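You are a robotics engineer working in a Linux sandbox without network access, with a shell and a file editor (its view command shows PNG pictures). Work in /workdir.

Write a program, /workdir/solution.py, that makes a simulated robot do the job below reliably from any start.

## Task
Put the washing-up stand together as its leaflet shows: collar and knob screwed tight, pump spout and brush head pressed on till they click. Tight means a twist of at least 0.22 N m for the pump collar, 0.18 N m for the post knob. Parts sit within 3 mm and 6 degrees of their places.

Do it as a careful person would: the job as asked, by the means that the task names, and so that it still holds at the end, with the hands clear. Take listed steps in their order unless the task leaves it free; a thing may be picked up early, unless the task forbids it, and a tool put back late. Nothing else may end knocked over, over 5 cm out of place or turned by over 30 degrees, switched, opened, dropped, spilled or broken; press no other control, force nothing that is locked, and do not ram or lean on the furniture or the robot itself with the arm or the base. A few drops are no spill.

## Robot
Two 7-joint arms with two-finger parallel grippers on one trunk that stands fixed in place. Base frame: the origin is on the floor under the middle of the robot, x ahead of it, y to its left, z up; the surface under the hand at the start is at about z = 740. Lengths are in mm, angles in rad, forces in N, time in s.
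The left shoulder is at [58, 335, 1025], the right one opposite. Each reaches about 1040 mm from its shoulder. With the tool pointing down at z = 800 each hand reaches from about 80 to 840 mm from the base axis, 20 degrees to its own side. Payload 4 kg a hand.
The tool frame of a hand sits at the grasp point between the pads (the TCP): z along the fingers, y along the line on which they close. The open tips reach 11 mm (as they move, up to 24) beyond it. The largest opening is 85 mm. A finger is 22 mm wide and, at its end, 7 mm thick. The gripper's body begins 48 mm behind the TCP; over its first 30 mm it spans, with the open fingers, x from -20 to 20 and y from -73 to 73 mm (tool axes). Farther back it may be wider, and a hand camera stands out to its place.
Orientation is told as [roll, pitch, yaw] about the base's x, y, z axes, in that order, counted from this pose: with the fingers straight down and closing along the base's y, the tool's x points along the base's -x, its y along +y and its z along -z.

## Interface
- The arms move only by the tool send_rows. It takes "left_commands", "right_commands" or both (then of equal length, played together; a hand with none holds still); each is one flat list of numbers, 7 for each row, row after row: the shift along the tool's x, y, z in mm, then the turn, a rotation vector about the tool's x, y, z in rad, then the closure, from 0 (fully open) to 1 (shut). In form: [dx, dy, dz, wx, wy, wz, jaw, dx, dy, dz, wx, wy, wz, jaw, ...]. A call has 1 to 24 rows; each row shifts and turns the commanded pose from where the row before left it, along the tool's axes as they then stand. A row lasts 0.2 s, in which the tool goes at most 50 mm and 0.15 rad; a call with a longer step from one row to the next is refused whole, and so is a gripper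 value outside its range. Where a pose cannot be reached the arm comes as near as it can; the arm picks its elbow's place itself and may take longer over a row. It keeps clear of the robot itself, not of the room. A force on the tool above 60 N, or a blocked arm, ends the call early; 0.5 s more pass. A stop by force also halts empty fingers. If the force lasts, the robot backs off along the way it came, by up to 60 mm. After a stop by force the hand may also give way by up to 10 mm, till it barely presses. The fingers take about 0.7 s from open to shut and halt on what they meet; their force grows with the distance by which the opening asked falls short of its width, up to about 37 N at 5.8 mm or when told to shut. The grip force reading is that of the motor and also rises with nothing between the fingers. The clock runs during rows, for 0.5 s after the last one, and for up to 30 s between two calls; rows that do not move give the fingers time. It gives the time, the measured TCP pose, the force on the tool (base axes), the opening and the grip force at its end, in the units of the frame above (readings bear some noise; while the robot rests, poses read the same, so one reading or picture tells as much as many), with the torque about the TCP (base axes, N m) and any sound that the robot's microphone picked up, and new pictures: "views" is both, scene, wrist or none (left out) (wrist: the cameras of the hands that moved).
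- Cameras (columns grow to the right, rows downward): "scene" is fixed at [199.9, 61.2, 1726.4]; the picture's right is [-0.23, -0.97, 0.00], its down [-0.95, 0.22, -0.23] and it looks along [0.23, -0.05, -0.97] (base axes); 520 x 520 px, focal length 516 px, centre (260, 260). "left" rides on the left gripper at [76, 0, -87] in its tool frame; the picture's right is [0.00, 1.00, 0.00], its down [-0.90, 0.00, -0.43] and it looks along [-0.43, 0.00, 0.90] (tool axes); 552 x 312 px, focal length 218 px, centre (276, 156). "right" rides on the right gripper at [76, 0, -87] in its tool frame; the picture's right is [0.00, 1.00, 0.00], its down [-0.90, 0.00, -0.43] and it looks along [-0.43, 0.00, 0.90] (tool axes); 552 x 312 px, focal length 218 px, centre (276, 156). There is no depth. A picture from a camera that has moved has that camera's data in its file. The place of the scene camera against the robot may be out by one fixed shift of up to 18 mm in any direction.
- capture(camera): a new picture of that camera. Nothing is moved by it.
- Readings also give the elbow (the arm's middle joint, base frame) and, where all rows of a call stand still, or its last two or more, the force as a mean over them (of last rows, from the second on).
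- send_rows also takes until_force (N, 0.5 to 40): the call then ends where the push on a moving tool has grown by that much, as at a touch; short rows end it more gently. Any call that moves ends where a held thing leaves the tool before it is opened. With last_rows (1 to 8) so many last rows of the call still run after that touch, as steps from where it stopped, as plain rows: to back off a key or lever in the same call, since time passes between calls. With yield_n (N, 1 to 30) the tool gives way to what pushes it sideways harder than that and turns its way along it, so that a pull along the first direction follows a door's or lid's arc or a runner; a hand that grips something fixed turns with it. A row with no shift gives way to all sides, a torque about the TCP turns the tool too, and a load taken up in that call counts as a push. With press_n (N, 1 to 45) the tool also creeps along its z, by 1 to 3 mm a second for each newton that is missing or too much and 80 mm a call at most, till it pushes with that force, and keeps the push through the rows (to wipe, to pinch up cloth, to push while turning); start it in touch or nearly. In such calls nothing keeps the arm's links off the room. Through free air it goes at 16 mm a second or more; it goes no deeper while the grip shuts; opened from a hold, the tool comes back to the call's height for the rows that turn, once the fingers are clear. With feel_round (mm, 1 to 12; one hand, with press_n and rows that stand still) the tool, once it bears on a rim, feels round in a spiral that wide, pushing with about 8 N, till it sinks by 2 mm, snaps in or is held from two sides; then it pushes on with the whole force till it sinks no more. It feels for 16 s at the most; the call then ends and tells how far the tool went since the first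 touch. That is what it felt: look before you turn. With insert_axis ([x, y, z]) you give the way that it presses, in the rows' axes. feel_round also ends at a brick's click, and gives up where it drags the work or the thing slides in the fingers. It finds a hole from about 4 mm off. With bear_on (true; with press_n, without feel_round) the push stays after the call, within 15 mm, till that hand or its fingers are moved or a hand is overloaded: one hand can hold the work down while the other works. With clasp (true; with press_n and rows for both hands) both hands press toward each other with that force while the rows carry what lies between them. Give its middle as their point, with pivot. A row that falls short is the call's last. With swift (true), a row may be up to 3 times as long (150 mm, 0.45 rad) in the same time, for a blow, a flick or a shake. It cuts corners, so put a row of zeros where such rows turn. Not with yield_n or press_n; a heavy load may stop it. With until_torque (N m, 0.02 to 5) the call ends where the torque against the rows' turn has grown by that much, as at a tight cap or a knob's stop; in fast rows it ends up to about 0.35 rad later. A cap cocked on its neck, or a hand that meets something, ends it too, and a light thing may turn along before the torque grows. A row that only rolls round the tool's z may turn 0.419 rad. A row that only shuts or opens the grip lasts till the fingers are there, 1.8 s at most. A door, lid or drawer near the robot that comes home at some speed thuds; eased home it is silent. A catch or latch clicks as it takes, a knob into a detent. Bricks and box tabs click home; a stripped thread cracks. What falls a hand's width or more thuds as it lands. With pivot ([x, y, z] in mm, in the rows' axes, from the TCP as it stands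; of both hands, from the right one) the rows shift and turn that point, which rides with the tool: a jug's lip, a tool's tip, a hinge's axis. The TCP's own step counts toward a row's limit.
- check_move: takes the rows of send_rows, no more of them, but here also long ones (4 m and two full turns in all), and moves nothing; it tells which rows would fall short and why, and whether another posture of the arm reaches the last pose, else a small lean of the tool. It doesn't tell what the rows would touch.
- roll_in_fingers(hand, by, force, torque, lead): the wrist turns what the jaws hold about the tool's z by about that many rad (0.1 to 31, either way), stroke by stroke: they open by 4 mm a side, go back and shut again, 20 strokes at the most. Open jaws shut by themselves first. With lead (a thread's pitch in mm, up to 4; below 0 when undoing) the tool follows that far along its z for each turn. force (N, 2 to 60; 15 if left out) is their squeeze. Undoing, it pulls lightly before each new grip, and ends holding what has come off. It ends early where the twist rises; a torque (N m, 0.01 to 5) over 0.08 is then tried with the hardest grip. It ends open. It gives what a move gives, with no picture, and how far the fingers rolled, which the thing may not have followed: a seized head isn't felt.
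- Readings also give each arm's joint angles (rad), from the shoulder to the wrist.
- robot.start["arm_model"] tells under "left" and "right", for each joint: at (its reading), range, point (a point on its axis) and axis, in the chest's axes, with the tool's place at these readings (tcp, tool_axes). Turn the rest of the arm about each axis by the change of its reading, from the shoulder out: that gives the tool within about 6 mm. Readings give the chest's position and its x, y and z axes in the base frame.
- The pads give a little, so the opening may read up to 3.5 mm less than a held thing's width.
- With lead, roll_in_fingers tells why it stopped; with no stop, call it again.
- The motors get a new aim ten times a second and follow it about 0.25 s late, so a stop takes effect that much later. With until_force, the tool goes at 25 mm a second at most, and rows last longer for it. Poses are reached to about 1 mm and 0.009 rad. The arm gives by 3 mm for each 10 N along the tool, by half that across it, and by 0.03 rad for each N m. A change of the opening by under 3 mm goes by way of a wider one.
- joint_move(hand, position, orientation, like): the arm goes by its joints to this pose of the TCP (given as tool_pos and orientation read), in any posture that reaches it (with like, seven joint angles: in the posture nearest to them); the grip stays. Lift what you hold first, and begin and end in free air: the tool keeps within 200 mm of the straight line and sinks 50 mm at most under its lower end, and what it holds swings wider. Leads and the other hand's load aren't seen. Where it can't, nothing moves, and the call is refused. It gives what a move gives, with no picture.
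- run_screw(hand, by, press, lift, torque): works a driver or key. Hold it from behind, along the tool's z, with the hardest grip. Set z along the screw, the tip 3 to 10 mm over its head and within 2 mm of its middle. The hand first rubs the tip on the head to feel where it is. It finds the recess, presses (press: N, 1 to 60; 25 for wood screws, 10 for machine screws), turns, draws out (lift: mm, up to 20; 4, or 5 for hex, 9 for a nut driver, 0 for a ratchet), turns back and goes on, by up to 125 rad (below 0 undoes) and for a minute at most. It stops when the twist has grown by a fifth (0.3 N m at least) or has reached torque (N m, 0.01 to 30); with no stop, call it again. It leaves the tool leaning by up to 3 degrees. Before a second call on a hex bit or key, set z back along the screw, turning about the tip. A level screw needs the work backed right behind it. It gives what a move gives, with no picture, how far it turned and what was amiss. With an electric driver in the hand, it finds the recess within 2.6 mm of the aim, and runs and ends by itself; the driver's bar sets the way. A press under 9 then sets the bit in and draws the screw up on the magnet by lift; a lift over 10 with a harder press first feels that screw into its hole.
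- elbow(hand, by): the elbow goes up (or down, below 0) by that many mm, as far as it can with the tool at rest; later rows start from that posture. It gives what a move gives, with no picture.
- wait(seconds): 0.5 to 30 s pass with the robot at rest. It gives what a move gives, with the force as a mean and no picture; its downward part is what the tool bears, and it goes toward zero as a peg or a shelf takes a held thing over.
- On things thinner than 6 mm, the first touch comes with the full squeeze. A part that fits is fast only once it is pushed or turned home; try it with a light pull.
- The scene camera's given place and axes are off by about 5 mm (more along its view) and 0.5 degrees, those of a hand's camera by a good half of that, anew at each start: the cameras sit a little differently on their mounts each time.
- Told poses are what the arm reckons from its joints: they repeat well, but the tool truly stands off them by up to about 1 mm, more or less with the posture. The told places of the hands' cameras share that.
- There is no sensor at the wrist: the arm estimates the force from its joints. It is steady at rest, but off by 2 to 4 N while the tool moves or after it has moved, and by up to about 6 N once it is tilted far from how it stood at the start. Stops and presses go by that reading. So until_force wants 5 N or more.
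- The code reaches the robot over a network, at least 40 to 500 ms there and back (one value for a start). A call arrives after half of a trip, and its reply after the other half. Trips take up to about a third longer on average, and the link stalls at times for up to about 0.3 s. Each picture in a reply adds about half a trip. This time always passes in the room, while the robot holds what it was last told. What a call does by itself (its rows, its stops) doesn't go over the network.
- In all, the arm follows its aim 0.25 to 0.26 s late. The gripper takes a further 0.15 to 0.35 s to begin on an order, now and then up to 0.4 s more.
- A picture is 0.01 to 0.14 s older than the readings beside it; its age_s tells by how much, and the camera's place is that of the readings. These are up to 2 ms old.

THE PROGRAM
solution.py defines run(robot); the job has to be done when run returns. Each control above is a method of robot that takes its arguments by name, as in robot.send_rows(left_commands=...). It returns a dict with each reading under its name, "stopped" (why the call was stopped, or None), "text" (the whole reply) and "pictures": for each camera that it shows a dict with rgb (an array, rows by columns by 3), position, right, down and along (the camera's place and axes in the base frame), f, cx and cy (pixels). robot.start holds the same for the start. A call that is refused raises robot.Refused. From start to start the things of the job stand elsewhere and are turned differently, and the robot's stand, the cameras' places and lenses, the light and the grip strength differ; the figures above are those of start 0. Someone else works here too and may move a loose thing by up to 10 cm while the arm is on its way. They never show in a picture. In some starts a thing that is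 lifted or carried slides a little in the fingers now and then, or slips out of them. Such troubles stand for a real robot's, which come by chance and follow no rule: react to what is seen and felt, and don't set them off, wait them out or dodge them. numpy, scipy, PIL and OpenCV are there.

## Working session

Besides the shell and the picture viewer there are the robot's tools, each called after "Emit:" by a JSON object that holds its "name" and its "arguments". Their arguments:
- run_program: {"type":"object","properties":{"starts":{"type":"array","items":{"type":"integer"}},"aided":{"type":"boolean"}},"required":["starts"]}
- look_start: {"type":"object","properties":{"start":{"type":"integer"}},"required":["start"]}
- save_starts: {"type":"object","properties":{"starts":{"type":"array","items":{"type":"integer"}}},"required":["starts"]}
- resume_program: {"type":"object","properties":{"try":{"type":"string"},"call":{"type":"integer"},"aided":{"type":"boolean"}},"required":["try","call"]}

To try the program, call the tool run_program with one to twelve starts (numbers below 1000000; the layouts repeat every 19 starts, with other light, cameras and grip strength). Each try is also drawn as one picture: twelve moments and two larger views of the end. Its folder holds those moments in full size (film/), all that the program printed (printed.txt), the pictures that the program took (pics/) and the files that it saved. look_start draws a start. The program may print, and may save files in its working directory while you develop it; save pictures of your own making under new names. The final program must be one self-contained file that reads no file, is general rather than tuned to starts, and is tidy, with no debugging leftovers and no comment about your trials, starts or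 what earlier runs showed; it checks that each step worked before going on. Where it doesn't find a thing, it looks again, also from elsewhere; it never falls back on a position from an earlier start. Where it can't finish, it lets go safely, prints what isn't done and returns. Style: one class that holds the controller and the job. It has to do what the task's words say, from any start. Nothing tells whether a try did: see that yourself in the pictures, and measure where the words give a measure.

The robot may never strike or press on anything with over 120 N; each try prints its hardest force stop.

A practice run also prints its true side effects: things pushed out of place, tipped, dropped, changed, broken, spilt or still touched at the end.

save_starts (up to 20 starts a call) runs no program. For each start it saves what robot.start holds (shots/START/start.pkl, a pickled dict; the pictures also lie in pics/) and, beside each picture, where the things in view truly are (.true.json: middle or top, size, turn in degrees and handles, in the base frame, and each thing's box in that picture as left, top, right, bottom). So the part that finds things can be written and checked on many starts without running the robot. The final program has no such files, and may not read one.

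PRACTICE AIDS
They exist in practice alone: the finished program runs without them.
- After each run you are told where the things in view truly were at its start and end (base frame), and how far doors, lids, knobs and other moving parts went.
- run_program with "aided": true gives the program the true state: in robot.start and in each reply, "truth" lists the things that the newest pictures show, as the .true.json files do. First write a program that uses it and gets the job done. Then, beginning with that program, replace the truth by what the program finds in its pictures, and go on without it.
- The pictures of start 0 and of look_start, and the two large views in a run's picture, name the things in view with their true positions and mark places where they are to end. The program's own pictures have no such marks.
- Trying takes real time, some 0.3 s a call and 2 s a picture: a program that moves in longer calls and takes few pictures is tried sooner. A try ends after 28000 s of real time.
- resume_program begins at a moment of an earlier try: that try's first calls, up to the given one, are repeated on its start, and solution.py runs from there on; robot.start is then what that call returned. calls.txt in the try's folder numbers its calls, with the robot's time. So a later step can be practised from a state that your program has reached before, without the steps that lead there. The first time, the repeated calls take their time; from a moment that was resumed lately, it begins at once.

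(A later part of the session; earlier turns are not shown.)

```bash
cd /workdir && cat src/d_arm.py src/e_control.py
```

```text
# --------------------------------------------------------------------- arms

UPPER_ARM, FOREARM, WRIST_TO_TCP = 421.0, 314.5, 309.5
KNUCKLES = 32  # so far behind the TCP the room between the fingers narrows


def tool_pose(xyz, yaw, tilt=0.0):
    """The tool with its closing line level, tilted about that line."""
    return pose(xyz, about_z(yaw) @ about_y(tilt) @ TOOL_DOWN)


def grasp_of(thing, spin, tilt, slide):
    """The tool's pose in the thing's frame, drawn back where the thing would meet the knuckles."""
    height = thing.low + thing.bite * np.cos(tilt) + 11 * abs(np.sin(tilt))
    grasp = tool_pose(about_z(spin) @ (slide, 0, height), spin, tilt)
    grasp = grasp @ pose((0, 0, thing.bite - finger_tip(thing.width)))
    cloud = carry(inverse(grasp), thing.cloud)
    return grasp @ pose((0, 0, np.min(cloud[np.abs(cloud[:, 1]) > 16, 2] + KNUCKLES, initial=0)))


def off_floor(thing, place, grasp):
    """The grasp, raised till the finger tips are clear of what the thing lies on at that place."""
    up = place[2, :3]
    lowest = up @ carry(grasp, (0, 0, finger_tip(thing.width))) - 11.5 * abs(up @ grasp[:3, 0])
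    return shifted(grasp, max(0, (thing.cloud @ up).min() + 2.2 - lowest) * up)


def pinchable(thing, grasp):
    """Whether the fingers close on the thing's width rather than on a wider piece of it."""
    x, y, z = carry(inverse(grasp), thing.cloud).T
    return not np.any((np.abs(x) < 11) & (z < finger_tip(thing.width)) & (np.abs(y) > thing.width / 2 + 1.5))


def workable(tool):
    """Whether the closing line is about level and the fingers point well down."""
    return (np.abs(tool[..., 2, 1]) < 0.14) & (tool[..., 2, 2] < -0.6)


def squared_up(thing, tool, grasp):
    """The thing's pose in the tool's frame once the pads have closed on it, and the point that they hold."""
    grip = inverse(tool) @ thing.pose
    side = grasp[:3, 1] if thing.flat else unit(grip[1, :3] * [1, 1, 0])
    pivot = carry(grasp, (0, 0, finger_tip(thing.width) - thing.bite))
    step = np.r_[0, -carry(grip, pivot)[1], 0, np.cross(grip[:3, :3] @ side, (0, 1, 0))]
    return nudged(grip, step, pivot), pivot


def clear_of(thing, grip):
    """The step back along the tool that takes the fingers clear of a thing at grip."""
    return pose((0, 0, carry(grip, thing.cloud)[:, 2].min() - finger_tip(thing.width) - HOVER))


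def hand_shape(gap):
    """Fingers, gripper body, camera and wrist in the tool's frame."""
    return finger_shape(gap) + [disc(53, -150, -81), disc(48, -360, -150),
                                box(56, 44, -132, -76, at=(80, 0)), box(50, 96, -205, -140, at=(58, 0))]


HAND_CLOUD = surface(hand_shape(85), 25)[0]


def posture(hand, tool):
    """The arm's build with the elbow on top.

    roll is the last joint's angle from the gap in its range, where the camera
    faces the shoulder; bend is the angle between forearm and tool; crossing
    tells how far the arm swings in front of the trunk, which a tilted tool adds to.
    """
    span = tool[:3, 3] - WRIST_TO_TCP * tool[:3, 2] - hand.shoulder
    reach = np.linalg.norm(span)
    ahead = span / reach
    along = np.clip((reach ** 2 + UPPER_ARM ** 2 - FOREARM ** 2) / (2 * reach), 0, UPPER_ARM)
    elbow = along * ahead + np.sqrt(UPPER_ARM ** 2 - along ** 2) * unit(UP - ahead[2] * ahead)
    forearm = unit(span - elbow) @ tool[:3, :3]
    heading = np.arctan2(span[1], span[0])
    return Record(reach=reach, heading=heading, crossing=(np.pi - lean_of(tool)) / 4 - hand.side * heading,
                  bend=np.arccos(forearm[2]), roll=np.arctan2(-forearm[1], -forearm[0]) % (2 * np.pi),
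                  elbow=hand.shoulder + elbow, wrist=hand.shoulder + span)


def strain(hand, tool):
    """0 for an easy pose, 1 at the edge of what the arm can do."""
    arm = posture(hand, tool)
    return max(0, (arm.reach - 670) / 55, (290 - arm.reach) / 42, (arm.bend - 1.8) / 0.2, (0.55 - arm.bend) / 0.3,
               (abs(arm.roll - np.pi) - 135 * DEG) / (35 * DEG), (190 - arm.wrist[0]) / 60,
               (arm.crossing - 60 * DEG) / (12 * DEG))


def reachable(hand, tool):
    arm = posture(hand, tool)
    return 246 < arm.reach < 726 and 0.25 < arm.bend < 2.03 and arm.wrist[0] > 120 and arm.crossing < 76 * DEG


def raised(hand, tool, height):
    """The pose lifted to that height, or as near to it as the arm reaches."""
    for lift in np.arange(height - tool[2, 3], 0, -5):
        if reachable(hand, shifted(tool, lift * UP)):
            return shifted(tool, lift * UP)
    return tool


def swing(hand, start, roll, goal, via=None, righting=1):
    """Poses from start to goal that keep the last joint, now at roll, within its range.

    With righting above 1 the tool stands more upright on the way than at its ends.
    """
    a, b = start[:3, 3], goal[:3, 3]
    bulge = np.zeros(3) if via is None else np.array([*(via - (a + b)[:2] / 2), 0])
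    first, last = posture(hand, start), posture(hand, goal)
    veer, spin = last.heading - first.heading, last.roll - roll
    spin += wrap(yaw_of(goal) - yaw_of(start) - veer - spin)
    leans = [turn_vector(about_z(-yaw_of(end)) @ end[:3, :3] @ TOOL_DOWN) for end in (start, goal)]
    count = 2 + int(max((np.linalg.norm(b - a) + 2 * np.linalg.norm(bulge)) / 25,
                        (abs(veer + spin) + np.linalg.norm(leans[1] - leans[0])) / 0.11 + 4 * (righting - 1)))
    path = []
    for share in np.arange(1, count + 1) / count:
        share -= 0.25 * np.sin(2 * np.pi * share) / (2 * np.pi)
        lean = (1 - share) ** righting * leans[0] + share ** righting * leans[1]
        rot = about_z(yaw_of(start) + share * (veer + spin)) @ turn(lean) @ TOOL_DOWN
        step = pose(a + share * (b - a) + np.sin(np.pi * share) * bulge, rot)
        off_course = posture(hand, step).heading - first.heading - share * veer
        path.append(pose(step[:3, 3], about_z(off_course) @ rot))
    return path


def linkage(hand, joints):
    """The tool's pose, the elbow's place and the Jacobian at the joint angles."""
    frame, points, axes, model = hand.chest, [], [], hand.model
    for angle, point, axis in zip(np.subtract(joints, model["at"]), model["point"], np.array(model["axis"])):
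        points.append(carry(frame, point))
        axes.append(frame[:3, :3] @ axis)
        frame = frame @ nudged(np.eye(4), np.r_[0, 0, 0, angle * axis], point)
    tool = frame @ pose(model["tcp"], np.transpose(model["tool_axes"]))
    return Record(joints=np.array(joints), tool=tool, elbow=points[3],
                  jacobian=np.hstack([np.cross(axes, tool[:3, 3] - points), axes]).T)


def rehearsed(hand, arm, goal):
    """The linkage once the tool has gone to the goal: the robot turns its joints as little as it can."""
    for left in range(2 + int(np.linalg.norm((goal - arm.tool)[:3, 3]) / 30), 0, -1):
        way = np.r_[(goal - arm.tool)[:3, 3], turn_vector(goal @ inverse(arm.tool))] / left
        arm = linkage(hand, arm.joints + np.clip(np.linalg.pinv(arm.jacobian) @ way, -0.3, 0.3))
    return arm


def self_motion(hand, arm, sense):
    """The postures that follow one another as the elbow swings one way with the tool at rest."""
    tool, way = arm.tool, sense * np.linalg.svd(arm.jacobian)[2][-1]
    for _ in range(30):
        after = rehearsed(hand, linkage(hand, arm.joints + 0.16 * way), tool)
        way, arm = unit(after.joints - arm.joints), after
        if np.any((np.abs(arm.joints) > np.max(hand.model["range"], axis=1) - 0.01) & (way * arm.joints > 0)):
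            return
        yield arm


def unease(hand, arm, left_bound):
    """0 with the elbow on top; 1 where it sags or nears the bound, or a joint nears its end or dead point."""
    top, joints = posture(hand, arm.tool).elbow, arm.joints
    faults = [np.linalg.norm(arm.elbow - top) / 260, (arm.elbow[1] - left_bound + 205) / 140,
              (0.15 - joints[1]) / 0.1, (0.45 - joints[5]) / 0.3, (joints[5] - 1.96) / 0.07,
              (abs(joints[6]) - 2.75) / 0.25, *(np.abs(joints[[0, 2, 4]]) - 1.5) / 1.3]
    return np.linalg.norm(np.maximum(faults, 0))


def rows_along(start, path, closure, step):
    """Rows for send_rows, none longer than step."""
    rows, here = [], start
    for goal in path:
        shift, spin = goal[:3, 3] - here[:3, 3], turn_vector(inverse(here) @ goal)
        count = max(1, int(np.ceil(max(np.linalg.norm(shift) / step, np.linalg.norm(spin) / 0.145))))
        for k in range(count):
            axes = here[:3, :3] @ turn(spin * k / count)
            rows.append([*(shift @ axes / count), *(spin / count), closure])
        here = goal
    return rows


class StandAssembler:
    """The controller and the job. A step that cannot be finished raises RuntimeError."""

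    def __init__(self, robot):
        self.robot = robot
        self.state = dict(robot.start)
        self.parts = make_parts()
        self.base = self.parts["base"]
        self.clicked = False  # whether a catch was last heard to take rather than to let go
        self.bare, self.foreign = np.zeros(AREA_CELLS, bool), np.zeros((0, 3))
        self.left = self.make_hand("left", 1, (420, 370, 1250))
        self.right = self.make_hand("right", -1, (380, -520, 1200))
        self.left_bound = max(self.left.shoulder[1] + 125, self.tool(self.left)[1, 3] + 60)
        self.burdens = {}  # what planning has worked out since anything last moved
        self.unmoved = []  # things that are not to be doubted during this step
        self.shunned = []  # postures in which an arm failed during this step

    def make_hand(self, name, side, rest):
        chest = pose(self.state["chest position"], np.transpose(self.state["chest axes"]))
        model = self.state["arm_model"][name]
        hand = Record(name=name, side=side, rest=tool_pose(rest, np.pi), closure=0.0, load=None, tare=0.0,
                      chest=chest, model=model, shoulder=carry(chest, model["point"][1]))
        hand.told_mount = inverse(self.tool(hand)) @ self.told_camera(self.state["pictures"][name])
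        hand.mount = hand.told_mount.copy()
        return hand

    # ------------------------------------------------------------ readings

    def call(self, control, **arguments):
        reply = getattr(self.robot, control)(**arguments)
        self.state.update(reply)
        heard = reply["text"].partition("heard:")[2].partition("\n")[0]
        snap, pop = max(heard.rfind("snap"), heard.rfind("click")), heard.rfind("pop")
        self.clicked = self.clicked if snap == pop else snap > pop
        return reply

    def tool(self, hand):
        rot = Rotation.from_euler("xyz", self.state[hand.name + "_orientation"]).as_matrix()
        return pose(self.state[hand.name + "_tool_pos"], rot @ TOOL_DOWN)

    def gap(self, hand):
        return float(np.clip(self.state[hand.name + "_finger_gap"], 0, 85))

    def arm(self, hand):
        return linkage(hand, self.state[hand.name + "_joint angles"])

    def roll(self, hand):
        return np.pi - hand.side * self.arm(hand).joints[6]

    def other(self, hand):
        return self.left if hand is self.right else self.right

    @staticmethod
    def told_camera(picture):
        axes = np.column_stack([picture["right"], picture["down"], picture["along"]])
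        return pose(picture["position"], Rotation.from_matrix(axes).as_matrix())

    def view(self, hand, picture):
        return make_view(picture, hand, self.tool(hand), self.gap(hand))

    def look(self, hand):
        self.call("wait", seconds=0.5)
        return self.view(hand, self.call("capture", camera=hand.name)["pictures"][hand.name])

    # -------------------------------------------------------------- motion

    def send(self, hand, rows, **options):
        """Plays the rows; raises LookupError if the load has left the fingers."""
        reply = self.call("send_rows", **{hand.name + "_commands": rows}, **options)
        if hand.load and reply["stopped"] and not options:
            self.call("wait", seconds=0.7)
        if hand.load and self.gap(hand) < 3:
            raise LookupError(f"the {self.unload(hand).name} has left the fingers")
        return reply

    def unload(self, hand):
        thing = hand.load
        thing.pose, thing.pivot, thing.held, hand.load = self.tool(hand) @ thing.pose, np.zeros(3), False, None
        return thing

    def follow(self, hand, path, step=40, **options):
        """Moves along the poses; gives the last reply."""
        rows = rows_along(self.tool(hand), path, hand.closure, step)
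        for chunk in np.array_split(np.array(rows), -(-len(rows) // 24)):
            reply = self.send(hand, chunk.ravel().tolist(), **options)
            if reply["stopped"]:
                break
        return reply

    def shift(self, hand, by, step=20, **options):
        return self.follow(hand, [shifted(self.tool(hand), by)], step, **options)

    def press(self, hand, force, seconds, **options):
        """Pushes straight down with that force."""
        rows = [0, 0, 0, 0, 0, 0, hand.closure] * round(seconds / 0.2)
        down = -UP @ self.tool(hand)[:3, :3]
        return self.send(hand, rows, press_n=force + hand.tare, insert_axis=down.tolist(), **options)

    def ease_off(self, hand):
        """Takes the spring out of the arm after a push."""
        push = self.state[hand.name + "_force"][2] - hand.tare
        if push > 3:
            self.shift(hand, ARM_GIVE * (push - 2) * UP, 3)

    def set_gap(self, hand, gap):
        hand.closure = float(np.clip(1 - gap / 85, 0, 1))
        return self.follow(hand, [self.tool(hand)])

    def standing(self, but=()):
        names = [p.name for p in but]
        return [p for p in self.parts.values() if p.pose is not None and not p.held and p.name not in names]

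    @staticmethod
    def loads(views):
        hand = views[-1].hand
        return [hand.load] if hand.load and all(view.hand is hand for view in views) else []

    def obstacles(self, hand, but=()):
        other = self.other(hand)
        clouds = [carry(p.pose, p.cloud) for p in self.standing(but)]
        return np.concatenate(clouds + [self.foreign, carry(other.rest, HAND_CLOUD)])

    def clearance(self, tool, gap, obstacles, load=None, grip=None):
        """The least distance, up to 40, from the hand and its load to the obstacles."""
        least = 40.0
        for shape, frame in [(hand_shape(gap), tool)] + ([(load.shape, tool @ grip)] if load else []):
            solids = [s for s in shape if not s.hole]
            outline = carry(frame, corners(solids))
            least = min(least, self.left_bound + 20 - outline[:, 1].max())
            near = obstacles[obstacles[:, 2] > outline[:, 2].min() - least]
            near = near[np.all((near > outline.min(0) - least) & (near < outline.max(0) + least), axis=1)]
            if len(near):
                least = min(least, distance(solids, carry(inverse(frame), near)).min())
        return least

    def route(self, hand, start, roll, goal, gap, load=None, grip=None):
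        """A short clear way: up, across and down. None if there is none."""
        obstacles = self.obstacles(hand, [load] if load else [])
        a, b = start[:3, 3], goal[:3, 3]
        aside = unit(np.cross(UP, b - a + [1e-3, 0, 0]))[:2]
        inward = hand.shoulder[:2] + [380, -130 * hand.side]
        ways = [(0, None, 1), (200, None, 4), (300, inward, 1), (400, inward, 4)]  # extra length, via, righting
        ways += [(40 + abs(d), (a + b)[:2] / 2 + d * aside, 1) for d in (-140, -90, -45, 45, 90, 140)]
        lowest = TABLE + (170 if load is None and np.linalg.norm((b - a)[:2]) > 100 else 0)
        heights = np.arange(np.clip(max(a[2], b[2]), lowest, TABLE + 300), TABLE + 441, 20)
        ends = min(self.clearance(end, gap, obstacles, load, grip) for end in (start, goal))
        small = np.linalg.norm(b - a) < 100 and np.linalg.norm(turn_vector(inverse(start) @ goal)) < 0.3
        for margin in (min(20, ends - 1) if small else 20, min(8, ends - 1)):
            for height, (_, *way) in sorted(product(heights, ways), key=lambda option: 2 * option[0] + option[1][0]):
                lifted = [raised(hand, end, height) for end in (start, goal)]
                path = [lifted[0]] + swing(hand, lifted[0], roll, lifted[1], *way)
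                if all(reachable(hand, step) for step in path[1:-1]) and all(
                        self.clearance(path[k], gap, obstacles, load, grip) >= margin
                        for k in np.argsort(np.arange(len(path)) * 0.382 % 1)):
                    return path + [goal]
        return None

    def travel(self, hand, goal):
        """Takes the hand to the goal round whatever stands between."""
        if goal is not hand.rest:
            self.park(self.other(hand))
        load = hand.load
        for _ in range(3):
            self.unwind(hand)
            path = self.route(hand, self.tool(hand), self.roll(hand), goal, self.gap(hand),
                              load, load.pose if load else None)
            if path is None:
                break
            went = self.glide(hand, path)
            miss = inverse(self.tool(hand)) @ goal
            if went and np.linalg.norm(miss[:3, 3]) < 6 and np.linalg.norm(turn_vector(miss)) < 3 * DEG:
                return
            self.shift(hand, 30 * UP)
            self.swing_elbow(hand, [])
        self.shunned.append((hand.name, posture(hand, goal)))
        raise RuntimeError(f"the {hand.name} hand finds no clear way")

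    def outlook(self, hand, arm, path):
        """The arm's unease at each pose of the path."""
        arms = accumulate(path, lambda before, goal: rehearsed(hand, before, goal), initial=arm)
        return np.array([unease(hand, later, self.left_bound) for later in arms])

    def glide(self, hand, path):
        """Follows the path, pausing to swing the elbow where the arm would get uneasy; False if it was stopped."""
        while True:
            ahead = self.outlook(hand, self.arm(hand), path)[1:]
            back = (self.tool(hand) - path[0])[:3, 3]
            if ahead[0] > 1 and np.linalg.norm(back) > 50:
                path, count = [shifted(path[0], back / 2)] + path, 1
            else:
                ahead[-1] *= 2  # the work at the goal needs room to spare
                count = max(1, np.argmax(np.append(ahead, 2) > 1))
            stopped, path = self.follow(hand, path[:count])["stopped"], path[count:]
            if stopped or not path:
                return not stopped
            self.swing_elbow(hand, path[:4])

    def swing_elbow(self, hand, path):
        """Takes the arm to the easiest posture for the path, in steps so small that the tool hardly stirs."""
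        tool, now = self.tool(hand), self.arm(hand)
        best = Record(cost=self.outlook(hand, now, path).mean() - 0.15, arms=[])
        for sense in (-1, 1):
            arms = list(self_motion(hand, now, sense))
            for count in range(1, len(arms) + 1):
                cost = self.outlook(hand, arms[count - 1], path).mean() + 0.005 * count
                best = min(best, Record(cost=cost, arms=arms[:count]), key=COST)
        for arm in reversed(best.arms[::-3]):
            self.repose(hand, tool, arm.joints)

    def repose(self, hand, tool, joints):
        """Moves by the joints to the pose, in the posture nearest to these angles."""
        orientation = Rotation.from_matrix(tool[:3, :3] @ TOOL_DOWN).as_euler("xyz")
        with suppress(self.robot.Refused):
            self.call("joint_move", hand=hand.name, position=tool[:3, 3].tolist(),
                      orientation=orientation.tolist(), like=np.array(joints).tolist())

    def unwind(self, hand):
        """Turns a shoulder or wrist that is bent over backward half a turn round, high above the table."""
        if min(self.arm(hand).joints[[1, 5]]) < 0:
            tool = tool_pose((430, 190 * hand.side, TABLE + 340), np.pi)
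            self.follow(hand, [raised(hand, self.tool(hand), tool[2, 3])])
            top = posture(hand, tool)
            self.repose(hand, tool, [0.7, 0.25, 0.4, 1.5, -0.1, top.bend, hand.side * (np.pi - top.roll)])

    def park(self, hand):
        if np.linalg.norm(self.tool(hand)[:3, 3] - hand.rest[:3, 3]) > 20:
            self.travel(hand, hand.rest)
```

```bash
cd /workdir && cat src/f_job.py src/g_grasp.py
```

```text
    # ------------------------------------------------------------- finding

    def sweep(self, hand, aside=0):
        """Pictures of the hand's half of the table from above everything on it."""
        views = []
        for x, y, yaw in ((430, 170, 270), (430, 170, 90), (400, 300, 180), (590, 300, 180),
                          (590, 90, 180), (400, 90, 180)):
            place = (x - aside, 40 + hand.side * (y + aside), TABLE + 305)
            self.travel(hand, tool_pose(place, hand.side * yaw * DEG))
            views.append(self.look(hand))
        return views

    def survey(self):
        """Finds everything, and learns from it how the cameras sit on the hands."""
        hands = (self.left, self.right)
        own = [[self.view(hand, self.robot.start["pictures"][hand.name])] for hand in hands]
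        for aside in (0, 60):
            for hand, views in zip(hands, own):
                views += self.sweep(hand, aside)
                hand.table_tone = table_tone(views)
            for thing in self.parts.values():
                thing.pose = None
            for least in (0.2, SEEN):
                if self.search(self.base, own[0] + own[1], least):
                    for hand, views in zip(hands, own):
                        hand.mount = hand.told_mount
                        fit([self.base], views, hand=hand)
            missing = [name for name in SEARCH_ORDER if not self.search(self.parts[name], own[0] + own[1])]
            if self.base.pose is not None and not set(missing) & set(STEPS):
                break
            own = [[], []]
        if self.base.pose is None:
            raise RuntimeError("the base is not to be seen")
        for hand, views in zip(hands, own):
            fit([copy(p) for p in self.standing() if p.name != "leaflet"], views, (), (3, 2, 2), hand)
        self.map_table(own[0] + own[1])

    def map_table(self, views):
        """Notes where the table is bare but for the parts, and takes all else for low things in the way."""
        parts, kit = (ndimage.binary_dilation(footprint(things), np.ones((3, 3)), 8)
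                      for things in ([p for p in self.standing() if p.width], self.standing()))
        self.bare = parts | (ndimage.median_filter(colour_map(views, "table", TABLE), 5) > 0.12)
        cells = 2 * np.argwhere((ndimage.binary_dilation(self.bare, iterations=8) & ~self.bare & ~kit)[::2, ::2])
        self.foreign = np.column_stack([AREA_CORNER + CELL * cells, np.full(len(cells), TABLE + 22)])
        self.left_bound = max(self.left_bound, max(p.pose[1, 3] for p in self.standing()) + 75)

    def guesses(self, thing, views, others, tumbled):
        """Batches of poses to try, the likeliest kind first."""
        def free(floor):
            heights = [carry(o.pose, o.cloud)[:, 2] - TABLE - floor for o in others]
            return ~footprint([o for o, z in zip(others, heights) if z.min() < 3 and z.max() > 12])

        block = self.parts["block"]
        if thing.name in PACKED and block.pose is not None:
            yield [block.pose @ pose((side * 28, 0, PACKED[thing.name])) for side in (-1, 1)]
        if not tumbled:
            facing_robot = np.arange(140, 220, 3) * DEG if thing.name == "leaflet" else None
            yield likely_poses(thing, thing.rests[0], views, free(0), facing_robot)
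            return
        floors = [(0, free(0))]
        for support in (o for o in others if o.name in ("base", "block")):
            top = bounds(support.shape)[1][2]
            floors.append((top, free(top) & footprint([support])))
        for rest, (floor, cells) in product(thing.rests, floors):
            yield likely_poses(thing, shifted(rest, floor * UP), views, cells)

    def packed(self, thing):
        block = self.parts["block"]
        return (thing.name in PACKED and block.pose is not None
                and distance(block.shape, carry(inverse(block.pose), thing.pose[:3, 3] + 10 * UP)) < 0)

    def riders(self, thing):
        """What goes along when the thing is moved."""
        return [p for p in self.standing()
                if thing is self.base and p.fitted or thing.name == "block" and self.packed(p)]

    def search(self, thing, views, least=SEEN, tumbled=False):
        """Seeks the thing anywhere in the pictures, lying any way up if tumbled; tells whether it is there."""
        riders = [(p, inverse(thing.pose) @ p.pose) for p in self.riders(thing)]
        others = self.standing([thing] + [p for p, _ in riders])
        screens = others + [p for p, _ in riders] + self.loads(views)
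        finds, trial = [], copy(thing)
        trial.pivot = thing.middle
        for batch in self.guesses(thing, views, others, tumbled):
            found = Record(belief=0)
            for trial.pose in batch:
                if (any(overlap(trial, o) for o in others if not (o.name == "block" and self.packed(trial)))
                        or all(share_in_sight(trial, view, others) < 0.25 for view in views)):
                    continue
                for rider, offset in riders:
                    rider.pose = trial.pose @ offset
                fit([trial], views, screens, (7, 4, 2) if thing.width else (9, 5, 3, 2))
                found = max(found, Record(belief=belief(trial, views, screens), pose=trial.pose), key=BELIEF)
            if found.belief and thing.width:
                found = polished(thing, found, views, screens, ON_TABLE)
            if found.belief > (SEEN - 0.1 if tumbled else least):
                finds.append(found)
            if found.belief > SEEN + CLEARLY_BETTER and not tumbled:
                break
        best = max(finds, key=lambda find: evidence(thing, find, views, screens), default=Record(belief=0))
        if finds and tumbled:
            propped = polished(thing, best, views, screens, TUMBLED)
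            best = propped if propped.belief > best.belief + 2 * CLEARLY_BETTER else best
        if best.belief > least:
            thing.pose = best.pose
        for rider, offset in riders:
            rider.pose = thing.pose @ offset
        return best.belief > least

    def look_round(self, hand, spots):
        """Pictures from low over the spots, with the camera on another side each time."""
        views = []
        for spot, swivel in zip(spots, np.linspace(-1.7, 1.7, len(spots))):
            heading = posture(hand, tool_pose(spot, 0)).heading
            tool = self.clear_above(hand, tool_pose(spot, heading + np.pi + swivel))
            if tool is not None:
                self.travel(hand, tool)
                views.append(self.look(hand))
        return views

    def inspect(self, thing):
        """Makes out from close by which way up a loose part lies; tells whether it is there."""
        spot = carry(thing.pose, thing.middle) + 45 * UP
        hand = min(self.left, self.right, key=lambda h: strain(h, tool_pose(spot, np.pi)) - h.side * spot[1] / 300)
        if not hand.load:
            self.set_gap(hand, 85)
        views = self.look_round(hand, [spot] * 3)
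        return not views or self.search(thing, views, SEEN + CLEARLY_BETTER, tumbled=True)

    def find_again(self, thing, hand):
        """Looks for a thing that has left its place: near that place first, then everywhere."""
        views = []
        for offset in ((-70, 0), (20, 70), (20, -70)) if thing.pose is not None else ():
            place = np.clip(thing.pose[:2, 3] + offset, (300, -330), (590, 330))
            tool = tool_pose((*place, TABLE + 280), np.pi)
            if strain(hand, tool) < 1:
                self.travel(hand, self.clear_above(hand, tool, tool))
                views.append(self.look(hand))
        for helper in (hand, self.other(hand), None):
            if views and not thing.width and self.search(thing, views, SEEN + (0.15 if helper else 0.05)):
                return
            if views and thing.width and self.search(thing, views, SEEN - 0.1, tumbled=True) and self.inspect(thing):
                return
            if helper:
                views += self.sweep(helper)
        raise RuntimeError(f"the {thing.name} is not to be seen")

    def notice_changes(self, hand, views):
        """Seeks loose things that are plainly gone from their places; tells whether there were any."""
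        screens = self.standing() + self.loads(views)
        gone = []
        for thing in self.standing():
            if not (thing.name in self.unmoved or thing.fitted or self.packed(thing)):
                trial = copy(thing)
                whole = [view for view in views if share_in_sight(thing, view, screens) > 0.7]
                fit([trial], whole, screens, (5, 3))
                if whole and belief(trial, whole, screens) < SEEN - 0.1:
                    gone.append(thing)
        for thing in gone:
            before = thing.pose[:3, 3]
            self.find_again(thing, hand)
            if np.linalg.norm(thing.pose[:3, 3] - before) < 5:
                self.unmoved.append(thing.name)
        return bool(gone)

    def clear_above(self, hand, tool, otherwise=None):
        """The pose, raised till the hand and its load are clear, as long as that is within reach."""
        load, obstacles = hand.load, self.obstacles(hand)
        while strain(hand, tool) < 1:
            if self.clearance(tool, self.gap(hand), obstacles, load, load.pose if load else None) >= 12:
                return tool
            tool = shifted(tool, 10 * UP)
        return otherwise

    def calibrate(self, hand):
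        """Refines the camera's place on the hand from close views of the base, taken from all round."""
        for _ in range(3):
            views = self.look_round(hand, carry(self.base.pose, [(-30, 0, 90), (30, 0, 90)] * 2))
            trial, rough = copy(self.base), hand.mount
            fit([trial], views, self.standing(), (4, 3, 2, 2), hand)
            steady = all(edge_support(trial, [view], self.standing()) > 0.65 for view in views)
            if steady and len(views) >= 3:
                self.base.pose = trial.pose
                return
            hand.mount = rough
            if steady:
                return
            self.find_again(self.base, hand)

    # ------------------------------------------------------------ planning

    def home_of(self, thing):
        """The thing's place in the stand, upright."""
        home = self.parts[thing.on].pose @ thing.seat
        return pose(home[:3, 3], about_z(yaw_of(self.base.pose)))

    def burden(self, hand, tool, gap, rise, obstacles):
        """How awkward it is to work at a pose and to come down to it; inf if it can't be done."""
        effort = max(strain(hand, tool), strain(hand, shifted(tool, rise * UP)))
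        if effort >= 1:
            return np.inf
        room = min(self.clearance(shifted(tool, height * UP), gap, obstacles)
                   for height in (0, rise / 2, rise, TABLE + 300 - tool[2, 3]))
        if room < 0.5 or carry(tool, corners(hand_shape(gap)))[:, 2].min() < TABLE + 1.5:
            return np.inf
        arm, across = posture(hand, tool), max(0, -hand.side * tool[1, 3] - 150)
        failures = sum(np.linalg.norm(arm.wrist - bad.wrist) < 120 and abs(arm.roll - bad.roll) < 1
                       for name, bad in self.shunned if name == hand.name)
        return 4 * effort ** 2 + 30 / (room + 2) + 0.25 * (arm.roll - np.pi) ** 2 + across / 80 + 40 * failures

    def plan(self, thing, goal, turns, tilts, rise):
        """The best hand and grip to bring the thing down by rise to the goal, with any one of the turns."""
        obstacles = {hand.name: self.obstacles(hand, [thing]) for hand in (self.left, self.right)}
        best, lift, turns = Record(cost=np.inf), self.rise(thing), np.array(turns)

        def burden(hand, tool, gap, height):
            key = (hand.name, gap, height, (tool.round(2) + 0).tobytes())
            if key not in self.burdens:
                self.burdens[key] = self.burden(hand, tool, gap, height, obstacles[hand.name])
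            return self.burdens[key]

        for tilt, slide, spin in product(tilts, thing.slides, thing.spins):
            oddness, grasp = 10 * abs(tilt) + abs(slide) / 12, grasp_of(thing, spin, tilt, slide)
            choices = turns[workable(turns @ grasp)] if oddness + 2 < best.cost and workable(thing.pose @ grasp) else []
            if not len(choices):
                continue
            grasp = off_floor(thing, choices[0], off_floor(thing, thing.pose, grasp))
            start = thing.pose @ grasp
            for hand in (self.left, self.right) if pinchable(thing, grasp) else ():
                cost, spare = min((oddness + burden(hand, start, thing.width + spare, lift) + 20 / spare, spare)
                                  for spare in (OPEN_WIDE, OPEN_ENOUGH, OPEN_BARELY))
                for turned in choices if cost < best.cost else ():
                    end = goal @ turned @ grasp
                    total = cost + burden(hand, end, thing.width + OPEN_ENOUGH, rise)
                    if total < best.cost:
                        total += 0.1 * abs(posture(hand, start).roll - posture(hand, end).roll)
                        best = min(best, Record(cost=total, hand=hand, grasp=grasp, opening=thing.width + spare,
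                                                goal=goal, turned=turned), key=COST)
        return best if best.cost < np.inf else None

    def plan_home(self, thing):
        return self.plan(thing, self.home_of(thing), thing.turns, thing.tilts, thing.depth + HOVER)

    def free_spots(self, thing):
        """Places on the table with room for the thing, the roomiest first."""
        room = CELL * ndimage.distance_transform_edt(self.bare & ~footprint(self.standing([thing])))
        x, y = AREA_CORNER[:, None, None] + CELL * np.indices(AREA_CELLS)
        room *= (abs(x - 430) < 150) & (abs(y - 30) < 300)
        spots = []
        while len(spots) < 8 and room.max() > np.ptp(thing.cloud, axis=0).max() / 2 + 5:
            spots.append(np.array([x.flat[room.argmax()], y.flat[room.argmax()], TABLE]))
            room *= np.hypot(x - spots[-1][0], y - spots[-1][1]) > 70
        return spots

    def plan_stage(self, thing, stages):
        """The best move to one of the stages, counting the cost of the way home from there."""
        moves = []
        for stage in stages:
            move = self.plan(thing, stage.goal, stage.turns, ANY_TILT, HOVER)
            if move:
                move.cost += stage.cost + 30
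                moves.append(move)
        return min(moves, key=COST, default=None)

    def plan_detour(self, thing):
        """The first of the moves that turn the thing, or stand it up, at a free spot till it can be brought home."""
        trial, moves = copy(thing), []
        rests = [rest for rest in thing.rests if lean_of(rest) < max(lean_of(thing.pose), lean_of(thing.rests[0])) + 1]
        for spot in self.free_spots(thing):
            stages = []
            for rest in rests:
                ways = [pose(rot=about_z(yaw)) @ rest for yaw in ANY_YAW]
                nearer = [stage for stage in stages if lean_of(stage.turns[0]) < lean_of(rest) - 1]
                for turns in [way @ thing.turns for way in ways] if on_side(rest) else [ways]:
                    trial.pose = pose(spot) @ turns[0]
                    onward = self.plan_home(trial) or self.plan_stage(trial, nearer)
                    if onward:
                        stages.append(Record(goal=pose(spot), turns=turns, cost=onward.cost))
            moves += filter(None, [self.plan_stage(thing, stages)])
            if len(moves) == 3:
                break
        return min(moves, key=COST, default=None)

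    def rise(self, thing):
        """How far the thing is lifted to get it free."""
        if self.packed(thing):
            return 70 - PACKED[thing.name] + HOVER
        offset = thing.pose[:3, 3] - self.home_of(thing)[:3, 3]
        return HOVER + (max(0, thing.depth - offset[2]) if np.hypot(*offset[:2]) < 15 else 0)

    # -------------------------------------------------------------- taking

    def study(self, hand, hover):
        """Two pictures of what lies under the pose: one from straight above it, one from the pose."""
        views = []
        ahead, across = unit(hover[:3, 0] * [1, 1, 0]), hover[:3, 1]
        for offset in (-65 * ahead + 32 * across, -65 * ahead - 32 * across, 40 * across, -40 * across):
            tool = self.clear_above(hand, shifted(hover, offset))
            if tool is not None and tool[2, 3] < hover[2, 3] + 45:
                self.travel(hand, tool)
                views.append(self.look(hand))
                break
        self.travel(hand, hover)
        return views + [self.look(hand)]

    def measure(self, thing, views, *slacks):
        """Refines the pose from close pictures; tells whether the thing is still there.

        Of several slacks, a later one counts only if it explains the pictures clearly better.
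        """
        others, best = self.standing([thing]) + self.loads(views), Record(belief=SEEN, pose=None)
        shows_turn = thing.symmetry and not thing.flat if thing.held else thing.symmetry or on_side(thing.pose)
        trial = copy(thing)
        for slack in slacks:
            found = refined(trial, views, others, slack * [1, 1, 1, 1, 1, bool(shows_turn)])
            if found.belief > best.belief + CLEARLY_BETTER:
                best, trial.pose = found, found.pose
        if best.pose is None:
            return False
        for rider in self.riders(thing):
            rider.pose = best.pose @ inverse(thing.pose) @ rider.pose
        thing.pose = best.pose
        return True

    def take(self, thing, plan):
        """Grips the thing and lifts it; tells whether that worked."""
        hand, grasp, opening = plan.hand, plan.grasp, plan.opening
        back = clear_of(thing, inverse(grasp))
        self.set_gap(hand, thing.width + OPEN_WIDE)
        views = self.study(hand, thing.pose @ grasp @ back)
        if self.notice_changes(hand, views):
            return False
        if not self.measure(thing, views, CLOSE_BY, *[LEANING] * bool(thing.pose[2, 3] > TABLE + 3)):
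            raise LookupError(f"the {thing.name} is gone")
        tool, rise = thing.pose @ grasp, self.rise(thing)
        if opening < self.gap(hand) - 3:
            self.set_gap(hand, opening)
        if not self.follow(hand, [tool @ back, tool], 5, until_force=9)["stopped"]:
            self.set_gap(hand, 0)
            view, gripped = self.look(hand), copy(thing)
            gripped.held, (gripped.pose, gripped.pivot) = True, squared_up(thing, view.tool, grasp)
            if abs(self.gap(hand) - thing.width) < 4 and self.measure(gripped, [view], GRIPPED + thing.sway):
                thing.pose, thing.pivot, thing.held, hand.load = gripped.pose, gripped.pivot, True, thing
                self.shift(hand, rise * UP, 10)
                return True
            self.set_gap(hand, opening)
        self.follow(hand, [tool @ back], 10)
        self.shunned.append((hand.name, posture(hand, tool)))
        return False

    def check_grip(self, hand, views):
        """Measures anew how the load sits between the fingers."""
        self.measure(hand.load, views, SAGGED + hand.load.sway, SLID)
        hand.tare = float(np.clip(self.state[hand.name + "_force"][2], -5, 5))

    def set_down(self, hand, place):
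        """Puts the load on the table at that pose."""
        thing = hand.load
        self.travel(hand, shifted(place, HOVER * UP) @ inverse(thing.pose))
        self.check_grip(hand, [self.look(hand)])
        self.follow(hand, [shifted(place, 3 * UP) @ inverse(thing.pose)], 5, until_force=9)
        self.press(hand, 6, 1.2)
        self.release(hand)
        thing.pose = place

    def put_aside(self, hand):
        """Puts the load on a free spot, in any way in which it rests there."""
        thing, obstacles = hand.load, self.obstacles(hand)
        for rest, spot in product(thing.rests, self.free_spots(thing)):
            places = [pose(spot, about_z(yaw)) @ rest @ turned for turned, yaw in product(thing.turns, ANY_YAW)]
            options = [Record(place=place, cost=self.burden(hand, tool, thing.width + OPEN_WIDE, HOVER, obstacles))
                       for place, tool in zip(places, places @ inverse(thing.pose)) if workable(tool)]
            if options and min(map(COST, options)) < np.inf:
                return self.set_down(hand, min(options, key=COST).place)
        raise RuntimeError(f"there is no room to put the {thing.name} down")

    def release(self, hand):
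        """Opens the fingers and draws them off the load."""
        if not hand.load.loose:
            self.ease_off(hand)
        back = clear_of(hand.load, hand.load.pose)
        self.set_gap(hand, self.unload(hand).width + OPEN_ENOUGH)
        self.follow(hand, [self.tool(hand) @ back], 12)
```

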